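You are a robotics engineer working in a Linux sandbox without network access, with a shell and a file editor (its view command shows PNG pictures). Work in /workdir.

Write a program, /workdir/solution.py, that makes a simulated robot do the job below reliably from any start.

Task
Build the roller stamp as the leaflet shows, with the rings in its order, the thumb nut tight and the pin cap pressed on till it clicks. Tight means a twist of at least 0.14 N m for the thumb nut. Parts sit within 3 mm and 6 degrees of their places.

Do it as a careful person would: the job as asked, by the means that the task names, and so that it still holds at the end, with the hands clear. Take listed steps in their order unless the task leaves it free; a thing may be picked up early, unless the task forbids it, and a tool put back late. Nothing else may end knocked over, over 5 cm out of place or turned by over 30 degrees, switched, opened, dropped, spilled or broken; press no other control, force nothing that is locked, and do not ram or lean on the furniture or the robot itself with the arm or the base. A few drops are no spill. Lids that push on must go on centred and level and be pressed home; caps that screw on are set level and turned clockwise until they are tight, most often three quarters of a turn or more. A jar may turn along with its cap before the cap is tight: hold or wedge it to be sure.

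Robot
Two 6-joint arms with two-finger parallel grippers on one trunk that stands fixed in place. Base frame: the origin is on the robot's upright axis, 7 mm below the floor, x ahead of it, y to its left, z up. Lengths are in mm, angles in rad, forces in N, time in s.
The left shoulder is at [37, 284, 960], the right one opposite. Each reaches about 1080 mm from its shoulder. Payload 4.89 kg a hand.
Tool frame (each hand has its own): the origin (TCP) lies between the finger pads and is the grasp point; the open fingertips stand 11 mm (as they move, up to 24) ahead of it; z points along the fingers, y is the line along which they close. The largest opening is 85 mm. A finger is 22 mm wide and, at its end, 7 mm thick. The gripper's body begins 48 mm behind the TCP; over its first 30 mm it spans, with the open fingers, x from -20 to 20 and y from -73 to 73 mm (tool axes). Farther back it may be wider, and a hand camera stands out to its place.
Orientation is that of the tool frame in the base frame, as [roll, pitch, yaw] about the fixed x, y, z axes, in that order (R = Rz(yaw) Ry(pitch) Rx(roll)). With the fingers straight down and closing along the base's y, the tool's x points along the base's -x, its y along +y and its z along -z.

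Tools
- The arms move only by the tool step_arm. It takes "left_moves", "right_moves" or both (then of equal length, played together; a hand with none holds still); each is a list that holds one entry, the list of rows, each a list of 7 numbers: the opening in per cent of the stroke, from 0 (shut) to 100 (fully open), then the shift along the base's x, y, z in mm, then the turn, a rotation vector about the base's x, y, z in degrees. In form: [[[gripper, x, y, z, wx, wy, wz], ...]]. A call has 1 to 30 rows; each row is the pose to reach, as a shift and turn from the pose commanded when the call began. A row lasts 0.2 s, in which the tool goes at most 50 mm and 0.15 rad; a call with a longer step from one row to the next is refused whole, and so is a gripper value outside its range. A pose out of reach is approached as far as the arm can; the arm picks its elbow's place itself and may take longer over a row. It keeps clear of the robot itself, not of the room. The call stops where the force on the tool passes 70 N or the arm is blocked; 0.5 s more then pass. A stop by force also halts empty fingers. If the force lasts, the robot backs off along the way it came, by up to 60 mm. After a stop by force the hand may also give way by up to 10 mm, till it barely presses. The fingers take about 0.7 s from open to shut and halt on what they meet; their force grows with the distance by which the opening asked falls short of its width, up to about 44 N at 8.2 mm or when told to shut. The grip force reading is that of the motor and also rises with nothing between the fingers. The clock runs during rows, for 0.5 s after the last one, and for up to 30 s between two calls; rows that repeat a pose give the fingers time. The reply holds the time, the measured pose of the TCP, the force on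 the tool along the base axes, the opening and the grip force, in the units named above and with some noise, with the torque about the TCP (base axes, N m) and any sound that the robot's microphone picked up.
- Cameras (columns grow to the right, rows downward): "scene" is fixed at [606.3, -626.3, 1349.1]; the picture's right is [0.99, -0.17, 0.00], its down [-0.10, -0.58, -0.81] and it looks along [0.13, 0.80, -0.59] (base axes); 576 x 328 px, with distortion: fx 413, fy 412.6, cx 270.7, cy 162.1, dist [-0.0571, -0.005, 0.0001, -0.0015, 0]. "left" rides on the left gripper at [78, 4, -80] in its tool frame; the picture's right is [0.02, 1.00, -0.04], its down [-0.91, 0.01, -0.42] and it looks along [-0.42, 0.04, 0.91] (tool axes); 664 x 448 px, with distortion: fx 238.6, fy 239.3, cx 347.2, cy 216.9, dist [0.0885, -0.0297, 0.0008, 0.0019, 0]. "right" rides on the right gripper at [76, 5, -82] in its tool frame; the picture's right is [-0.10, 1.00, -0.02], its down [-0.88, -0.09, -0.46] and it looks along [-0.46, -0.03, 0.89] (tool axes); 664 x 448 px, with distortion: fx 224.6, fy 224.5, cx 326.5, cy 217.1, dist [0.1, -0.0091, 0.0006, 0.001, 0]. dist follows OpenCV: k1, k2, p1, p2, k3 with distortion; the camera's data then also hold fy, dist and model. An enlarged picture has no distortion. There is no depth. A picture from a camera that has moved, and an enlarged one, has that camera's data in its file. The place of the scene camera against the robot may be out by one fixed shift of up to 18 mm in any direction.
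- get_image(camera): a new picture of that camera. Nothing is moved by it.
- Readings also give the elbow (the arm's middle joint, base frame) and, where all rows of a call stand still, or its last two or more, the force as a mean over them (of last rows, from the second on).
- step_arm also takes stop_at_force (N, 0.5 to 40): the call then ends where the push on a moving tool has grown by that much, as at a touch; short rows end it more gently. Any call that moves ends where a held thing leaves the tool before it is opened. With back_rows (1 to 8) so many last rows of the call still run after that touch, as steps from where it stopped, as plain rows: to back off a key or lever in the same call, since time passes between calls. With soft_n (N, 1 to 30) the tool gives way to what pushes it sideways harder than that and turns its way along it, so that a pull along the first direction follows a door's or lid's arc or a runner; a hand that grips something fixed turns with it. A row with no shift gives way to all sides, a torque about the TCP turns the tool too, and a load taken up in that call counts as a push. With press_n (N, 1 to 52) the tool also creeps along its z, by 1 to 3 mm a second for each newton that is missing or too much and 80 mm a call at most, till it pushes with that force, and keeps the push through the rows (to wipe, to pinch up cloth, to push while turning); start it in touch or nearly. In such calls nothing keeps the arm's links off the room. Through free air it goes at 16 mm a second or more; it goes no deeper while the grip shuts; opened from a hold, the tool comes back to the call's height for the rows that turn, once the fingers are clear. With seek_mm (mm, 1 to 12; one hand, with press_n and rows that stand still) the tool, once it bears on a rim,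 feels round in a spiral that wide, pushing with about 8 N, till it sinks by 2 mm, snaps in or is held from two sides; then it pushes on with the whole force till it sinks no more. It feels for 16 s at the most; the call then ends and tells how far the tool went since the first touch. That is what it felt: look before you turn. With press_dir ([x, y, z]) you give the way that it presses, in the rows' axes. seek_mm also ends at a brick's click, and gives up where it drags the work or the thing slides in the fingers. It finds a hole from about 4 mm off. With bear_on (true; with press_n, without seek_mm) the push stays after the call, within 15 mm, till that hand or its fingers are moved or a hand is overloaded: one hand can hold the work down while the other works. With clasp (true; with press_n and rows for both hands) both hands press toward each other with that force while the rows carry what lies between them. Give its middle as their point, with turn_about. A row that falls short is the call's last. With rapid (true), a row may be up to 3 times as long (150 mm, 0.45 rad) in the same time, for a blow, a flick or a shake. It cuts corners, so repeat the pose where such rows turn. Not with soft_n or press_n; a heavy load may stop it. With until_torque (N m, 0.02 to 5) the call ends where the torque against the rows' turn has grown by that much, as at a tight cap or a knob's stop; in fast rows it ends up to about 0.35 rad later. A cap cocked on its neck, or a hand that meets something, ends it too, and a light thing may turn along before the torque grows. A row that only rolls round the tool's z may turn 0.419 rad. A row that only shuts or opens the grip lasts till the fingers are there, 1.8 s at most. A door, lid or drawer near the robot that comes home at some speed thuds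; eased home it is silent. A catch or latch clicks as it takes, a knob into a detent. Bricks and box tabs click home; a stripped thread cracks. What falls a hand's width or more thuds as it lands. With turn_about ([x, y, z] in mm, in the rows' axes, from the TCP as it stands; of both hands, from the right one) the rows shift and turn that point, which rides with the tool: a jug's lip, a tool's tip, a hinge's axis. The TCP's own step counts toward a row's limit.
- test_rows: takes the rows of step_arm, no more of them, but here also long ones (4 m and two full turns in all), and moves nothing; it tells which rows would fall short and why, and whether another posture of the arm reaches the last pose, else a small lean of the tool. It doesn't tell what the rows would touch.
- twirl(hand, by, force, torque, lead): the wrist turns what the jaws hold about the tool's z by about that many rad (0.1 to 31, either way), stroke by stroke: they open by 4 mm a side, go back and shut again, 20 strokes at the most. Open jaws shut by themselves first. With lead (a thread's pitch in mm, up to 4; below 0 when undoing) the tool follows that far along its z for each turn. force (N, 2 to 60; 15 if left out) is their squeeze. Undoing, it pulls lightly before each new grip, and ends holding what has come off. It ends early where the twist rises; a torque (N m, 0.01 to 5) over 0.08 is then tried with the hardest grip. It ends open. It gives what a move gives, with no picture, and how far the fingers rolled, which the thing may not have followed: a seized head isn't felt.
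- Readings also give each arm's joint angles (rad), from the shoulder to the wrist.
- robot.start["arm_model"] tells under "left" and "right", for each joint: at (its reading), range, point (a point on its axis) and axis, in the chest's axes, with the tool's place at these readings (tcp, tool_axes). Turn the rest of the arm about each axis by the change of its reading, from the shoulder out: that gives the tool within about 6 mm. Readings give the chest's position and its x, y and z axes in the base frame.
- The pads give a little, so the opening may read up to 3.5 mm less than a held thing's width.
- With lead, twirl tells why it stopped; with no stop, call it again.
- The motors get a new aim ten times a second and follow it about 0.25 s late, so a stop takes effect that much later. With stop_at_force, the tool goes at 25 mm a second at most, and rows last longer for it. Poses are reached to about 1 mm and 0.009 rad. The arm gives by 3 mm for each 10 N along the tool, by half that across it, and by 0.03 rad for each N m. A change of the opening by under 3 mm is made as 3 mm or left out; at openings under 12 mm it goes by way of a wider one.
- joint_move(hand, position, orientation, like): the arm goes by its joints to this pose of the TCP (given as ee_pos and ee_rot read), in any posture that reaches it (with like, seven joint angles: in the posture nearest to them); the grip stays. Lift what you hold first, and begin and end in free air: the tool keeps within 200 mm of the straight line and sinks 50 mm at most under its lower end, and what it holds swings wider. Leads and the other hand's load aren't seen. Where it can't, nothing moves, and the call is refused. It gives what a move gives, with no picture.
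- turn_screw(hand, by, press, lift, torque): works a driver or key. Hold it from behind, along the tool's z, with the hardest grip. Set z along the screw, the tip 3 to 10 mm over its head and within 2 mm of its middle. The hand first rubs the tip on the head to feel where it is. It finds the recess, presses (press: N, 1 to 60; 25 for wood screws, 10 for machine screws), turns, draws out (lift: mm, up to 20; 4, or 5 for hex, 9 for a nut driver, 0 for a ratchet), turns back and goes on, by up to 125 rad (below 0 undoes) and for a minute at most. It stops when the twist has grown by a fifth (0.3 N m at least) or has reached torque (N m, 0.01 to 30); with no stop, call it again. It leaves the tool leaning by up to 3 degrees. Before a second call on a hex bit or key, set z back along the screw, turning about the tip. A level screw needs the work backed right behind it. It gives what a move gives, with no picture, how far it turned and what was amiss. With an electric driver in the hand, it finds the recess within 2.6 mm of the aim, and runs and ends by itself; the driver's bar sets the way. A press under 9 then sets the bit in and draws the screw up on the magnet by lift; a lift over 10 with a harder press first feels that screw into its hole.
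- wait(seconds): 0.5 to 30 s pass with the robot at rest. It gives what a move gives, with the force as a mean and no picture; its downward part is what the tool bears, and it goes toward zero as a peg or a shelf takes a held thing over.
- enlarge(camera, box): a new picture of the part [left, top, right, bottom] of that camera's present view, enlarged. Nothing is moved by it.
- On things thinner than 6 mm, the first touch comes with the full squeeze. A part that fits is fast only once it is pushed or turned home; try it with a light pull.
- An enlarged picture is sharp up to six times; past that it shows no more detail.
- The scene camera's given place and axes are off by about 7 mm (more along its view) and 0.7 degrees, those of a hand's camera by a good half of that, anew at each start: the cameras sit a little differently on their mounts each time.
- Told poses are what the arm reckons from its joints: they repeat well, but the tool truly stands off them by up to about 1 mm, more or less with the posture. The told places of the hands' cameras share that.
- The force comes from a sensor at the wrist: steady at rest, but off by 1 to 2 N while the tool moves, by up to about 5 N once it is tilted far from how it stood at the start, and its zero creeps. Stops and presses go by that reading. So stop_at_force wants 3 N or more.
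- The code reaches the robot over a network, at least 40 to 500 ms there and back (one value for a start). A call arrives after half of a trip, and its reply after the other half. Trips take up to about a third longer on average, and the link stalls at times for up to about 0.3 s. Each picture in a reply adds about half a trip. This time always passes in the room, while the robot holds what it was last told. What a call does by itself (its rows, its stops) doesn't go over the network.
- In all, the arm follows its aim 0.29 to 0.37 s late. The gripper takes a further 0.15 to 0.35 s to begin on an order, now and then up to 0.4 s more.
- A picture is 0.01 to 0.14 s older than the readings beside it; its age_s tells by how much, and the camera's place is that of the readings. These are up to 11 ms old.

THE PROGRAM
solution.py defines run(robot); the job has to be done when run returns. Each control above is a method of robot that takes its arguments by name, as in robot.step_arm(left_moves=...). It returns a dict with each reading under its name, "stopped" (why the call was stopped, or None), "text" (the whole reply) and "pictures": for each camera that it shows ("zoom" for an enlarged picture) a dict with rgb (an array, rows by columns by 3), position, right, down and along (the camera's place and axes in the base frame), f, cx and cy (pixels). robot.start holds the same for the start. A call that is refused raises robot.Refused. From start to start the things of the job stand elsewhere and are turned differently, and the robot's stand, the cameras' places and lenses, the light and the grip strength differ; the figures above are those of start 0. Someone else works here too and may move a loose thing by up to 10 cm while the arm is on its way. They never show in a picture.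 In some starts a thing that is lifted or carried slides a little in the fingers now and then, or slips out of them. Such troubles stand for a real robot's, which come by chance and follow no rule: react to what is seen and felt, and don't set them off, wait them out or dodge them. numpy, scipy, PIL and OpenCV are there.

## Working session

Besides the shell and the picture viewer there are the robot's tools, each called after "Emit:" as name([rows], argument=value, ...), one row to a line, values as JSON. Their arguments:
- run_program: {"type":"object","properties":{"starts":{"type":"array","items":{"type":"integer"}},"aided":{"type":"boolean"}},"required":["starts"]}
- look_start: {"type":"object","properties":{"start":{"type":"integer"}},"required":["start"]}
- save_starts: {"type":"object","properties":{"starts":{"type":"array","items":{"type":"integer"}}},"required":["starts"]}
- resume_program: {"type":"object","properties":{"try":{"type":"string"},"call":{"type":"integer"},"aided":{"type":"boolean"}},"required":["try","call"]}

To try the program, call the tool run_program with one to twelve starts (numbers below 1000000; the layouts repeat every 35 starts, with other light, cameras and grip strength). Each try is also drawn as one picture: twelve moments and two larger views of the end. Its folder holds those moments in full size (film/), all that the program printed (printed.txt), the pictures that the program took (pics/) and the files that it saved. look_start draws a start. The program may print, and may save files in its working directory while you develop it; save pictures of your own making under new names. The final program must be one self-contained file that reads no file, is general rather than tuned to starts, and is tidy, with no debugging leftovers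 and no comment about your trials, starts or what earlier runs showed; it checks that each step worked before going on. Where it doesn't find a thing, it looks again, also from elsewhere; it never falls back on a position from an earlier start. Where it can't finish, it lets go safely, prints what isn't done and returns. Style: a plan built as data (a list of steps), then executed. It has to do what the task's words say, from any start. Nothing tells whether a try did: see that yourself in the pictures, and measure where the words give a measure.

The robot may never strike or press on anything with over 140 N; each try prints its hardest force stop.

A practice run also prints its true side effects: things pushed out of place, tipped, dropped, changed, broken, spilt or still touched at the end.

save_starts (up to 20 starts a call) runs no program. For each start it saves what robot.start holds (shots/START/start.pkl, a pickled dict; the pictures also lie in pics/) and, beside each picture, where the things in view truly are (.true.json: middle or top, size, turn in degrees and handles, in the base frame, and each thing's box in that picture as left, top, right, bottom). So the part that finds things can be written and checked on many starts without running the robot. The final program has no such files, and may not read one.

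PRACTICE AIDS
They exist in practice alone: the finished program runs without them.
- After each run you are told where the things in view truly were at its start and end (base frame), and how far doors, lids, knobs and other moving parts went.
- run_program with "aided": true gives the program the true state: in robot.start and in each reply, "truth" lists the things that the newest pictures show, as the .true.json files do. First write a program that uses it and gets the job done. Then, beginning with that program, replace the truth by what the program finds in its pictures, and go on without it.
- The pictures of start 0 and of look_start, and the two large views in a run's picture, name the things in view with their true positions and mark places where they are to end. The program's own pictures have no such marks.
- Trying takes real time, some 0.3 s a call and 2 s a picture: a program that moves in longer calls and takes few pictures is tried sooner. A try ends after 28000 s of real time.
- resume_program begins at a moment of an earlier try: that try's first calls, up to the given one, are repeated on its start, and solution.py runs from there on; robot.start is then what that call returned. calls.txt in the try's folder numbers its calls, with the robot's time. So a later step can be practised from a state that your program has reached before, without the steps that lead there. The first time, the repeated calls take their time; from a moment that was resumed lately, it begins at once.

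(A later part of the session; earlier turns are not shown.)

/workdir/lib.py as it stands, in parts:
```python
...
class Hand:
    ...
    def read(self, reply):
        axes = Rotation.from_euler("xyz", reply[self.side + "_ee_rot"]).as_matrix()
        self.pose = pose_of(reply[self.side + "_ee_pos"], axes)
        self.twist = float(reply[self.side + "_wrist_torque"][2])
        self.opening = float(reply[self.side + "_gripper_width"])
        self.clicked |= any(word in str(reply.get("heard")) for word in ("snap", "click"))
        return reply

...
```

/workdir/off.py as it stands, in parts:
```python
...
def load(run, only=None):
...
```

Emit:
run_program(starts=[212,215,227,231,239,243], aided=false)

```text
start 212: the program ran to its end; ended at 803 s after 447 calls; force stops 0; side effects: none; picture: runs/031_start212/film.png
truly, at the start (base frame, mm): roller stamp handle middle [777.0, 71.0, 790.0], turned -104.0 degrees; roller hub middle [806.0, -45.0, 775.0], turned 115.0 degrees; blue bone ring middle [676.0, -72.0, 755.0], turned -17.0 degrees; red heart ring middle [839.0, -130.0, 755.0], turned -157.0 degrees; yellow paw ring middle [848.0, 191.0, 755.0], turned -116.0 degrees; green dot ring middle [862.0, 97.0, 755.0], turned -172.0 degrees; side disc middle [774.0, -221.0, 754.0], turned 57.0 degrees; ink roller middle [694.0, -137.0, 776.0], turned 100.0 degrees; thumb nut middle [625.0, 115.0, 757.0], turned -90.0 degrees; pin cap middle [742.0, 233.0, 757.0], turned -179.0 degrees; battery lamp middle [679.0, 277.0, 784.0], turned -83.0 degrees; light box lid middle [846.0, 298.0, 764.0], turned -92.0 degrees; light box case middle [836.0, 473.0, 795.0], turned -109.0 degrees; red kennel layer middle [670.0, 638.0,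 794.0], turned -95.0 degrees; green grass layer middle [698.0, 635.0, 794.0], turned -95.0 degrees; white diffuser middle [754.0, 630.0, 794.0], turned -95.0 degrees
truly, at the end (base frame, mm): roller stamp handle middle [734.0, 92.0, 790.0], turned -91.0 degrees; roller hub middle [733.0, 59.0, 784.0], turned 120.0 degrees; blue bone ring middle [733.0, 60.0, 768.0], turned -60.0 degrees; red heart ring middle [733.0, 59.0, 780.0], turned -60.0 degrees; yellow paw ring middle [732.0, 59.0, 792.0], turned -120.0 degrees; green dot ring middle [732.0, 59.0, 804.0], turned 120.0 degrees; side disc middle [733.0, 60.0, 814.0], turned 118.0 degrees; ink roller middle [732.0, 19.0, 785.0], turned 174.0 degrees; thumb nut middle [733.0, 59.0, 827.0], turned -150.0 degrees; pin cap middle [733.0, 19.0, 820.0], turned 99.0 degrees; battery lamp middle [679.0, 277.0, 784.0], turned -83.0 degrees; yellow baby t-shirt middle [800.0, -413.0, 772.0], its own corners (two of the hem, then the upper outer ends) [[772.0, -460.0, 751.0], [742.0, -399.0, 751.0], [771.0, -365.0, 751.0], [865.0, -493.0, 751.0]], the middle of its top edge [792.0, -384.0, 780.0], 28% lying open; light box case middle [836.0, 473.0, 795.0], turned -109.0 degrees; light box lid middle [846.0, 298.0, 764.0], turned -92.0 degrees
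Setback in the step 'lay the handle where both hands can work on it': the handle is no longer where it was.
The thumb nut took a twist of 0.21 N m.
The roller stamp is built, with its rings in the order blue, red, yellow, green.

start 215: the program ran to its end; ended at 698 s after 393 calls; force stops 0; side effects: none; picture: runs/031_start215/film.png
truly, at the start (base frame, mm): roller stamp handle middle [753.0, -105.0, 772.0], turned -50.0 degrees; roller hub middle [656.0, 85.0, 759.0], turned 39.0 degrees; red heart ring middle [817.0, -356.0, 741.0], turned 83.0 degrees; blue bone ring middle [619.0, -61.0, 741.0], turned -138.0 degrees; yellow paw ring middle [594.0, 34.0, 741.0], turned 168.0 degrees; green dot ring middle [731.0, 28.0, 741.0], turned 22.0 degrees; side disc middle [646.0, -217.0, 739.0], turned -156.0 degrees; ink roller middle [832.0, -215.0, 759.0], turned 149.0 degrees; thumb nut middle [734.0, -256.0, 742.0], turned 62.0 degrees; pin cap middle [625.0, -279.0, 742.0], turned -137.0 degrees; yellow baby t-shirt middle [801.0, -535.0, 758.0], its own corners (two of the hem, then the upper outer ends) [[774.0, -582.0, 737.0], [743.0, -522.0, 737.0], [771.0, -487.0, 736.0], [868.0, -613.0, 736.0]], the middle of its top edge [793.0, -506.0, 765.0], 28% lying open; battery lamp middle [674.0, 260.0, 772.0], turned -41.0 degrees; light box lid middle [807.0, 162.0, 751.0], turned -83.0 degrees
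truly, at the end (base frame, mm): roller stamp handle middle [702.0, -95.0, 772.0], turned 48.0 degrees; red heart ring middle [721.0, -72.0, 752.0], turned 118.0 degrees; blue bone ring middle [721.0, -72.0, 763.0], turned -62.0 degrees; yellow paw ring middle [721.0, -72.0, 773.0], turned -122.0 degrees; green dot ring middle [722.0, -73.0, 784.0], turned -2.0 degrees; side disc middle [721.0, -73.0, 793.0], turned -160.0 degrees; ink roller middle [746.0, -45.0, 767.0], turned -166.0 degrees; thumb nut middle [722.0, -73.0, 805.0], turned 170.0 degrees; pin cap middle [746.0, -46.0, 799.0], turned -77.0 degrees; battery lamp middle [674.0, 260.0, 772.0], turned -41.0 degrees; light box case middle [796.0, 332.0, 783.0], turned -90.0 degrees; yellow baby t-shirt middle [801.0, -535.0, 758.0], its own corners (two of the hem, then the upper outer ends) [[774.0, -582.0, 737.0], [743.0, -522.0, 737.0], [771.0, -487.0, 736.0], [868.0, -613.0, 736.0]], the middle of its top edge [793.0, -506.0, 765.0], 28% lying open; blue sky layer middle [890.0, 486.0, 782.0], turned -92.0 degrees
The thumb nut took a twist of 0.23 N m.
The roller stamp is built, with its rings in the order red, blue, yellow, green.

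start 227: the program ran to its end; ended at 758 s after 443 calls; force stops 0; side effects: none; picture: runs/031_start227/film.png
truly, at the start (base frame, mm): roller stamp handle middle [770.0, -64.0, 784.0], turned -106.0 degrees; roller hub middle [726.0, 127.0, 769.0], turned 155.0 degrees; blue bone ring middle [700.0, 16.0, 749.0], turned -31.0 degrees; red heart ring middle [806.0, -214.0, 749.0], turned 47.0 degrees; yellow paw ring middle [725.0, -316.0, 749.0], turned -135.0 degrees; green dot ring middle [847.0, -380.0, 749.0], turned -112.0 degrees; side disc middle [693.0, -234.0, 748.0], turned -157.0 degrees; ink roller middle [633.0, -128.0, 770.0], turned -140.0 degrees; thumb nut middle [918.0, -236.0, 751.0], turned -139.0 degrees; pin cap middle [929.0, -39.0, 751.0], turned -56.0 degrees; battery lamp middle [663.0, 186.0, 781.0], turned -72.0 degrees; yellow baby t-shirt middle [796.0, -532.0, 766.0], its own corners (two of the hem, then the upper outer ends) [[766.0, -578.0, 745.0], [740.0, -516.0, 745.0], [771.0, -483.0, 744.0], [858.0, -615.0, 744.0]], the middle of its top edge [791.0, -503.0, 773.0], 28% lying open; light box lid middle [866.0, 174.0, 759.0], turned -94.0 degrees
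truly, at the end (base frame, mm): roller stamp handle middle [725.0, -123.0, 784.0], turned 99.0 degrees; roller hub middle [720.0, -90.0, 778.0], turned 166.0 degrees; blue bone ring middle [720.0, -90.0, 762.0], turned -73.0 degrees; red heart ring middle [720.0, -90.0, 774.0], turned -12.0 degrees; yellow paw ring middle [720.0, -90.0, 786.0], turned -74.0 degrees; green dot ring middle [720.0, -90.0, 797.0], turned -14.0 degrees; side disc middle [720.0, -90.0, 808.0], turned -78.0 degrees; ink roller middle [713.0, -51.0, 779.0], turned 163.0 degrees; thumb nut middle [720.0, -90.0, 821.0], turned 62.0 degrees; pin cap middle [714.0, -51.0, 814.0], turned 23.0 degrees; battery lamp middle [663.0, 186.0, 781.0], turned -72.0 degrees; yellow baby t-shirt middle [796.0, -532.0, 766.0], its own corners (two of the hem, then the upper outer ends) [[766.0, -578.0, 745.0], [740.0, -516.0, 745.0], [771.0, -483.0, 744.0], [858.0, -615.0, 744.0]], the middle of its top edge [791.0, -503.0, 773.0], 28% lying open; light box case middle [857.0, 332.0, 792.0], turned -94.0 degrees; panel rack middle [841.0, 497.0, 754.0], turned -96.0 degrees
Setback in the step 'put ring 2 on the hub': the red ring is no longer where it was.
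Setback in the step 'put ring 2 on the hub': the part slipped out of the fingers.
The thumb nut took a twist of 0.22 N m.
The roller stamp is built, with its rings in the order blue, red, yellow, green.

start 231: the program ran to its end; ended at 778 s after 437 calls; force stops 0; side effects: none; picture: runs/031_start231/film.png
truly, at the start (base frame, mm): roller stamp handle middle [707.0, 272.0, 786.0], turned -76.0 degrees; roller hub middle [940.0, 259.0, 773.0], turned 171.0 degrees; green dot ring middle [832.0, 209.0, 755.0], turned 51.0 degrees; red heart ring middle [781.0, -59.0, 755.0], turned 152.0 degrees; yellow paw ring middle [959.0, 137.0, 755.0], turned 134.0 degrees; blue bone ring middle [861.0, -126.0, 755.0], turned 30.0 degrees; side disc middle [833.0, 104.0, 754.0], turned -136.0 degrees; ink roller middle [912.0, 111.0, 774.0], turned -175.0 degrees; thumb nut middle [765.0, 17.0, 757.0], turned -50.0 degrees; pin cap middle [839.0, 19.0, 757.0], turned -105.0 degrees; battery lamp middle [691.0, 418.0, 785.0], turned -78.0 degrees; red kennel layer middle [675.0, 662.0, 794.0], turned -71.0 degrees
truly, at the end (base frame, mm): roller stamp handle middle [683.0, 151.0, 786.0], turned -78.0 degrees; roller hub middle [689.0, 122.0, 781.0], turned 91.0 degrees; green dot ring middle [689.0, 122.0, 767.0], turned 31.0 degrees; red heart ring middle [689.0, 122.0, 777.0], turned -149.0 degrees; yellow paw ring middle [689.0, 122.0, 788.0], turned 31.0 degrees; blue bone ring middle [689.0, 122.0, 799.0], turned 91.0 degrees; side disc middle [689.0, 122.0, 808.0], turned -180.0 degrees; ink roller middle [697.0, 86.0, 782.0], turned -44.0 degrees; thumb nut middle [689.0, 122.0, 819.0], turned -135.0 degrees; pin cap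 middle [696.0, 87.0, 813.0], turned -169.0 degrees; battery lamp middle [691.0, 418.0, 785.0], turned -78.0 degrees; red kennel layer middle [675.0, 662.0, 794.0], turned -71.0 degrees; green grass layer middle [701.0, 672.0, 794.0], turned -71.0 degrees; light box lid middle [847.0, 342.0, 764.0], turned -71.0 degrees; teal tree layer middle [728.0, 681.0, 794.0], turned -71.0 degrees; yellow baby t-shirt middle [876.0, -326.0, 772.0], its own corners (two of the hem, then the upper outer ends) [[852.0, -375.0, 752.0], [818.0, -317.0, 752.0], [844.0, -280.0, 751.0], [948.0, -400.0, 751.0]], the middle of its top edge [867.0, -297.0, 780.0], 28% lying open
The thumb nut took a twist of 0.23 N m.
The roller stamp is built, with its rings in the order green, red, yellow, blue.

start 239: the program ran to its end; ended at 865 s after 486 calls; force stops 0; side effects: none; picture: runs/031_start239/film.png
truly, at the start (base frame, mm): roller stamp handle middle [835.0, 48.0, 771.0], turned 173.0 degrees; roller hub middle [794.0, -42.0, 757.0], turned 158.0 degrees; blue bone ring middle [881.0, 183.0, 737.0], turned -169.0 degrees; red heart ring middle [705.0, 98.0, 737.0], turned 80.0 degrees; yellow paw ring middle [770.0, -120.0, 737.0], turned 8.0 degrees; green dot ring middle [799.0, 180.0, 737.0], turned -120.0 degrees; side disc middle [682.0, -158.0, 736.0], turned -20.0 degrees; ink roller middle [625.0, 4.0, 758.0], turned -93.0 degrees; thumb nut middle [848.0, -99.0, 739.0], turned -151.0 degrees; pin cap middle [644.0, 182.0, 739.0], turned -59.0 degrees; battery lamp middle [676.0, 275.0, 767.0], turned -23.0 degrees; light box lid middle [811.0, 303.0, 746.0], turned -105.0 degrees; yellow baby t-shirt middle [811.0, -401.0, 754.0], its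 own corners (two of the hem, then the upper outer ends) [[784.0, -448.0, 733.0], [753.0, -388.0, 733.0], [782.0, -353.0, 732.0], [878.0, -479.0, 732.0]], the middle of its top edge [803.0, -372.0, 761.0], 28% lying open; light box case middle [807.0, 466.0, 777.0], turned -90.0 degrees; red kennel layer middle [647.0, 603.0, 776.0], turned -85.0 degrees; green grass layer middle [676.0, 605.0, 776.0], turned -85.0 degrees
truly, at the end (base frame, mm): roller stamp handle middle [653.0, -65.0, 771.0], turned 57.0 degrees; roller hub middle [671.0, -38.0, 765.0], turned 118.0 degrees; blue bone ring middle [671.0, -38.0, 750.0], turned 118.0 degrees; red heart ring middle [671.0, -38.0, 761.0], turned -2.0 degrees; yellow paw ring middle [671.0, -38.0, 773.0], turned 58.0 degrees; green dot ring middle [671.0, -38.0, 784.0], turned 178.0 degrees; side disc middle [671.0, -38.0, 794.0], turned -14.0 degrees; ink roller middle [692.0, -5.0, 766.0], turned 175.0 degrees; thumb nut middle [671.0, -38.0, 807.0], turned -112.0 degrees; pin cap middle [693.0, -5.0, 800.0], turned -31.0 degrees; battery lamp middle [676.0, 275.0, 767.0], turned -23.0 degrees; light box case middle [807.0, 466.0, 777.0], turned -90.0 degrees; yellow baby t-shirt middle [811.0, -401.0, 754.0], its own corners (two of the hem, then the upper outer ends) [[784.0, -448.0, 733.0], [753.0, -388.0, 733.0], [782.0, -353.0, 732.0], [878.0, -479.0, 732.0]], the middle of its top edge [803.0, -372.0, 761.0], 28% lying open; light box lid middle [811.0, 303.0, 746.0], turned -105.0 degrees
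Setback in the step 'put the hub on the axle': the handle is no longer where it was.
The thumb nut took a twist of 0.24 N m.
The roller stamp is built, with its rings in the order blue, red, yellow, green.

start 243: the program ran to its end; ended at 1123 s after 502 calls; force stops 0; side effects: none; picture: runs/031_start243/film.png
truly, at the start (base frame, mm): roller stamp handle middle [751.0, -43.0, 778.0], turned 106.0 degrees; roller hub middle [799.0, 137.0, 765.0], turned -74.0 degrees; blue bone ring middle [741.0, -309.0, 746.0], turned -27.0 degrees; green dot ring middle [894.0, 80.0, 746.0], turned -14.0 degrees; yellow paw ring middle [794.0, -163.0, 746.0], turned -106.0 degrees; red heart ring middle [983.0, 107.0, 746.0], turned 83.0 degrees; side disc middle [737.0, 162.0, 744.0], turned -92.0 degrees; ink roller middle [883.0, -210.0, 766.0], turned 124.0 degrees; thumb nut middle [929.0, -5.0, 747.0], turned 11.0 degrees; pin cap middle [837.0, 2.0, 747.0], turned 56.0 degrees; yellow baby t-shirt middle [840.0, -484.0, 763.0], its own corners (two of the hem, then the upper outer ends) [[808.0, -529.0, 742.0], [784.0, -466.0, 742.0], [816.0, -434.0, 741.0], [899.0, -569.0, 741.0]], the middle of its top edge [836.0, -455.0, 770.0], 28% lying open; battery lamp middle [802.0, 219.0, 777.0], turned -49.0 degrees
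truly, at the end (base frame, mm): roller stamp handle middle [752.0, -43.0, 778.0], turned 106.0 degrees; roller hub middle [743.0, -13.0, 773.0], turned 150.0 degrees; blue bone ring middle [742.0, -12.0, 758.0], turned 91.0 degrees; green dot ring middle [742.0, -12.0, 769.0], turned 31.0 degrees; yellow paw ring middle [742.0, -13.0, 780.0], turned -30.0 degrees; red heart ring middle [742.0, -13.0, 791.0], turned 91.0 degrees; side disc middle [743.0, -13.0, 801.0], turned -132.0 degrees; ink roller middle [733.0, 24.0, 774.0], turned -132.0 degrees; thumb nut middle [743.0, -13.0, 813.0], turned -78.0 degrees; pin cap middle [733.0, 24.0, 807.0], turned -19.0 degrees; red kennel layer middle [809.0, 535.0, 787.0], turned -86.0 degrees; battery lamp middle [802.0, 219.0, 777.0], turned -49.0 degrees; yellow baby t-shirt middle [840.0, -484.0, 763.0], its own corners (two of the hem, then the upper outer ends) [[808.0, -529.0, 742.0], [784.0, -466.0, 742.0], [816.0, -434.0, 741.0], [899.0, -569.0, 741.0]], the middle of its top edge [836.0, -455.0, 770.0], 28% lying open; green grass layer middle [839.0, 537.0, 787.0], turned -86.0 degrees; teal tree layer middle [869.0, 539.0, 787.0], turned -86.0 degrees
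Setback in the step 'put ring 3 on the hub': the right hand was stopped: stopped in row 5 (right hand): the held thing left the tool; the commanded pose is now the measured one.
Setback in the step 'put ring 3 on the hub': the yellow ring is no longer where it was.
The thumb nut took a twist of 0.23 N m.
The roller stamp is built, with its rings in the order blue, green, yellow, red.
```

View /workdir/runs/031_start243/film.png

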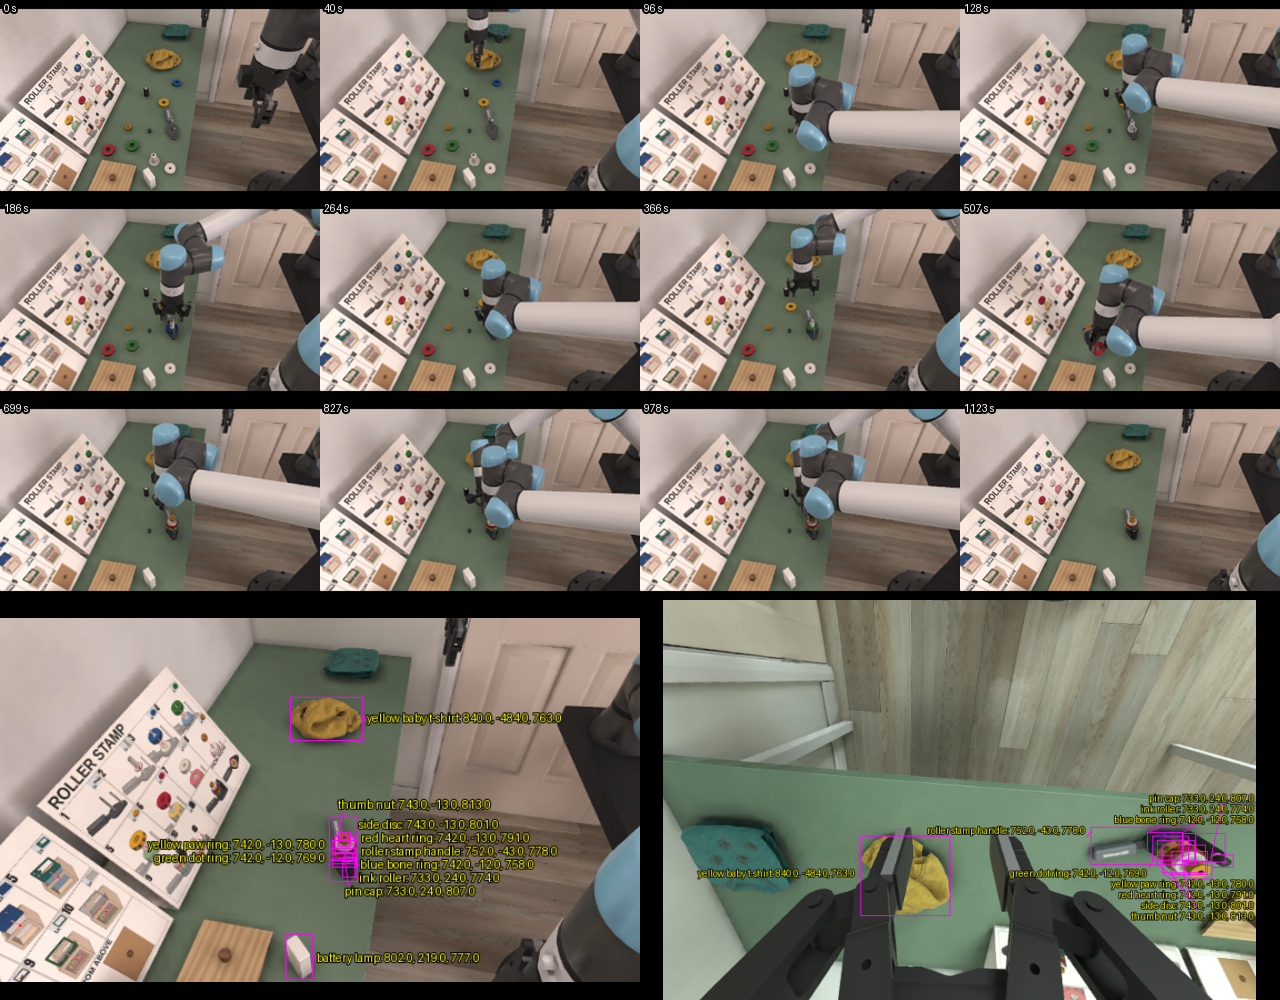

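```bash
cd /workdir && ls runs/031_start243 runs/031_start243/film && ls runs/031_start243/pics | head -40 && head -30 runs/031_start243/calls.txt | cut -c1-220 && tail -25 runs/031_start243/calls.txt | cut -c1-260
```

```text
runs/031_start243:
calls.txt
film
film.png
pics
printed.txt
solution.py

runs/031_start243/film:
00_0s.png
01_40s.png
02_96s.png
03_128s.png
04_186s.png
05_264s.png
06_366s.png
07_507s.png
08_699s.png
09_827s.png
10_978s.png
11_1123s.png
000_left.json
000_left.png
000_right.json
000_right.png
000_scene.json
000_scene.png
003_left.json
003_left.png
004_zoom.json
004_zoom.png
005_zoom.json
005_zoom.png
009_right.json
009_right.png
010_zoom.json
010_zoom.png
011_zoom.json
011_zoom.png
018_left.json
018_left.png
020_left.json
020_left.png
023_left.json
023_left.png
028_right.json
028_right.png
031_right.json
031_right.png
033_right.json
033_right.png
036_right.json
036_right.png
040_left.json
040_left.png
045_zoom.json
045_zoom.png
051_zoom.json
051_zoom.png
058_zoom.json
058_zoom.png
1 1.4 s step_arm
2 3.3 s step_arm
3 3.7 s get_image
4 4.3 s enlarge
5 4.8 s enlarge
6 7.1 s step_arm
7 10.2 s step_arm
8 10.6 s get_image
9 11.2 s enlarge
10 11.8 s enlarge
11 16.4 s step_arm
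12 18.6 s step_arm
13 20.2 s step_arm
14 23.1 s step_arm
15 23.5 s get_image
16 25.7 s step_arm
17 26.1 s get_image
18 28.3 s step_arm
19 28.7 s get_image
20 32.7 s step_arm
21 34.4 s step_arm
22 37.3 s step_arm
23 37.7 s get_image
24 39.9 s step_arm
25 40.3 s get_image
26 42.6 s step_arm
27 43.1 s get_image
28 63.2 s step_arm
29 63.6 s get_image
30 66.8 s step_arm
478 1080.4 s step_arm
479 1081.6 s step_arm
480 1083.7 s step_arm
481 1084.2 s enlarge
482 1085.6 s enlarge
483 1087.8 s step_arm
484 1088.2 s enlarge
485 1089.7 s enlarge
486 1092.4 s step_arm
487 1093.7 s step_arm
488 1095.1 s step_arm
489 1098.1 s step_arm
490 1101.1 s step_arm
491 1104.1 s step_arm
492 1107.1 s step_arm
493 1108.3 s step_arm
494 1109.5 s step_arm
495 1110.8 s step_arm
496 1113.0 s step_arm
497 1113.3 s enlarge
498 1114.8 s enlarge
499 1116.6 s wait
500 1118.1 s wait
501 1119.3 s step_arm
502 1122.9 s step_arm
```

```bash
cd /workdir && cat > chk.py <<'EOF'
import sys, glob, json, os
import numpy as np
from PIL import Image, ImageDraw
tiles=[]
for d in sys.argv[1:]:
    pics=sorted(glob.glob(d+'/pics/*.png'), key=lambda p:int(os.path.basename(p).split('_')[0]))
    # the leaflet view: the hand picture that looks most level
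    best=None
    for p in pics:
        if p.endswith('left.png') or p.endswith('right.png'):
            j=json.load(open(p[:-4]+'.json'))
            a=j['along']
            if best is None or a[0]>best[0]: best=(a[0],p)
    zooms=[p for p in pics if p.endswith('zoom.png')]
    a=Image.open(best[1]).convert('RGB').crop((130,20,590,300))
    b=Image.open(zooms[-2]).convert('RGB').resize((415,280))
    t=Image.new('RGB',(875,296)); t.paste(a,(0,16)); t.paste(b,(460,16))
    ImageDraw.Draw(t).text((4,2), d+'  '+open(d+'/printed.txt').read().strip().split('\n')[-1][-45:], fill='yellow')
    tiles.append(t)
n=len(tiles); im=Image.new('RGB',(875*2,296*((n+1)//2)))
for i,t in enumerate(tiles): im.paste(t,((i%2)*875,(i//2)*296))
im.save('m3.png')
EOF
python chk.py runs/031_*; ls runs/031_start239/pics | grep png | head -40 | tr '\n' ' '
```

```text
000_left.png 000_right.png 000_scene.png 003_left.png 004_zoom.png 005_zoom.png 009_right.png 010_zoom.png 011_zoom.png 017_left.png 020_left.png 022_left.png 027_right.png 030_right.png 032_right.png 035_right.png 039_left.png 045_zoom.png 048_zoom.png 064_zoom.png 071_zoom.png 075_zoom.png 084_zoom.png 098_left.png 100_left.png 102_left.png 107_right.png 109_right.png 112_right.png 115_zoom.png 116_zoom.png 122_left.png 124_left.png 126_left.png 131_right.png 133_right.png 135_right.png 136_zoom.png 140_zoom.png 145_zoom.png 
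```

View /workdir/m3.png

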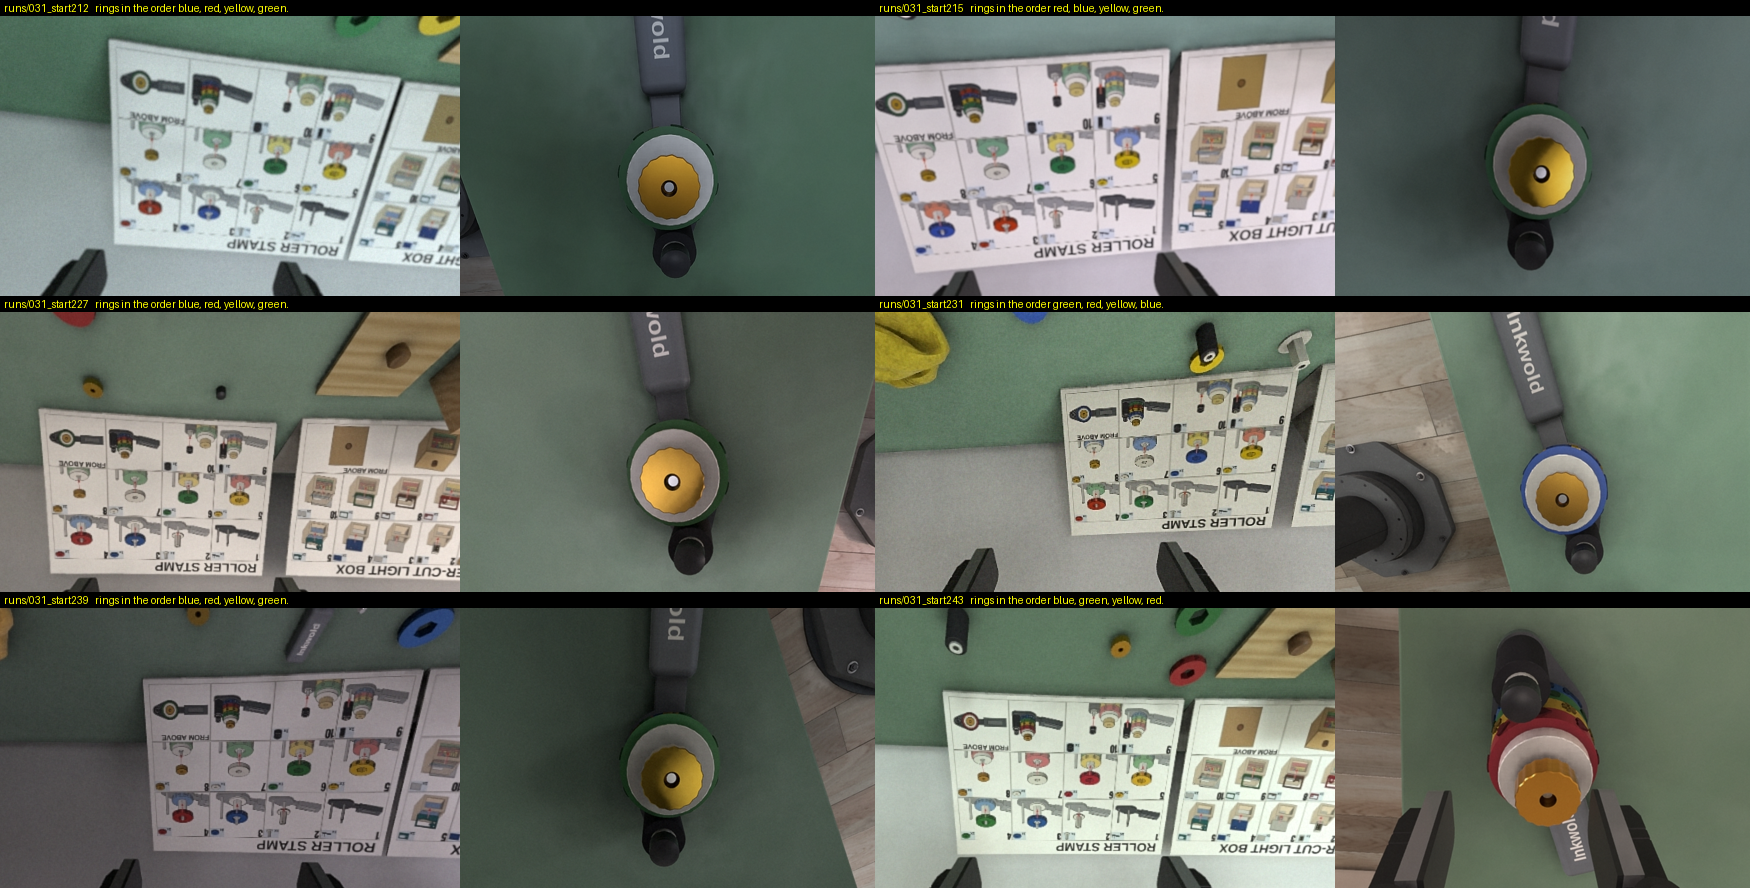

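```bash
cd /workdir && python -c "
from PIL import Image, ImageDraw
fs=['045_zoom','064_zoom','075_zoom','084_zoom','102_left','145_zoom']
im=Image.new('RGB',(664*3,448*2))
for i,f in enumerate(fs):
    t=Image.open(f'runs/031_start239/pics/{f}.png').convert('RGB').point(lambda v:255*(v/255)**0.7); ImageDraw.Draw(t).text((4,4),f,fill='yellow'); im.paste(t,((i%3)*664,(i//3)*448))
im.resize((1500,675)).save('m3.png')"
```

```text
(no output)
```

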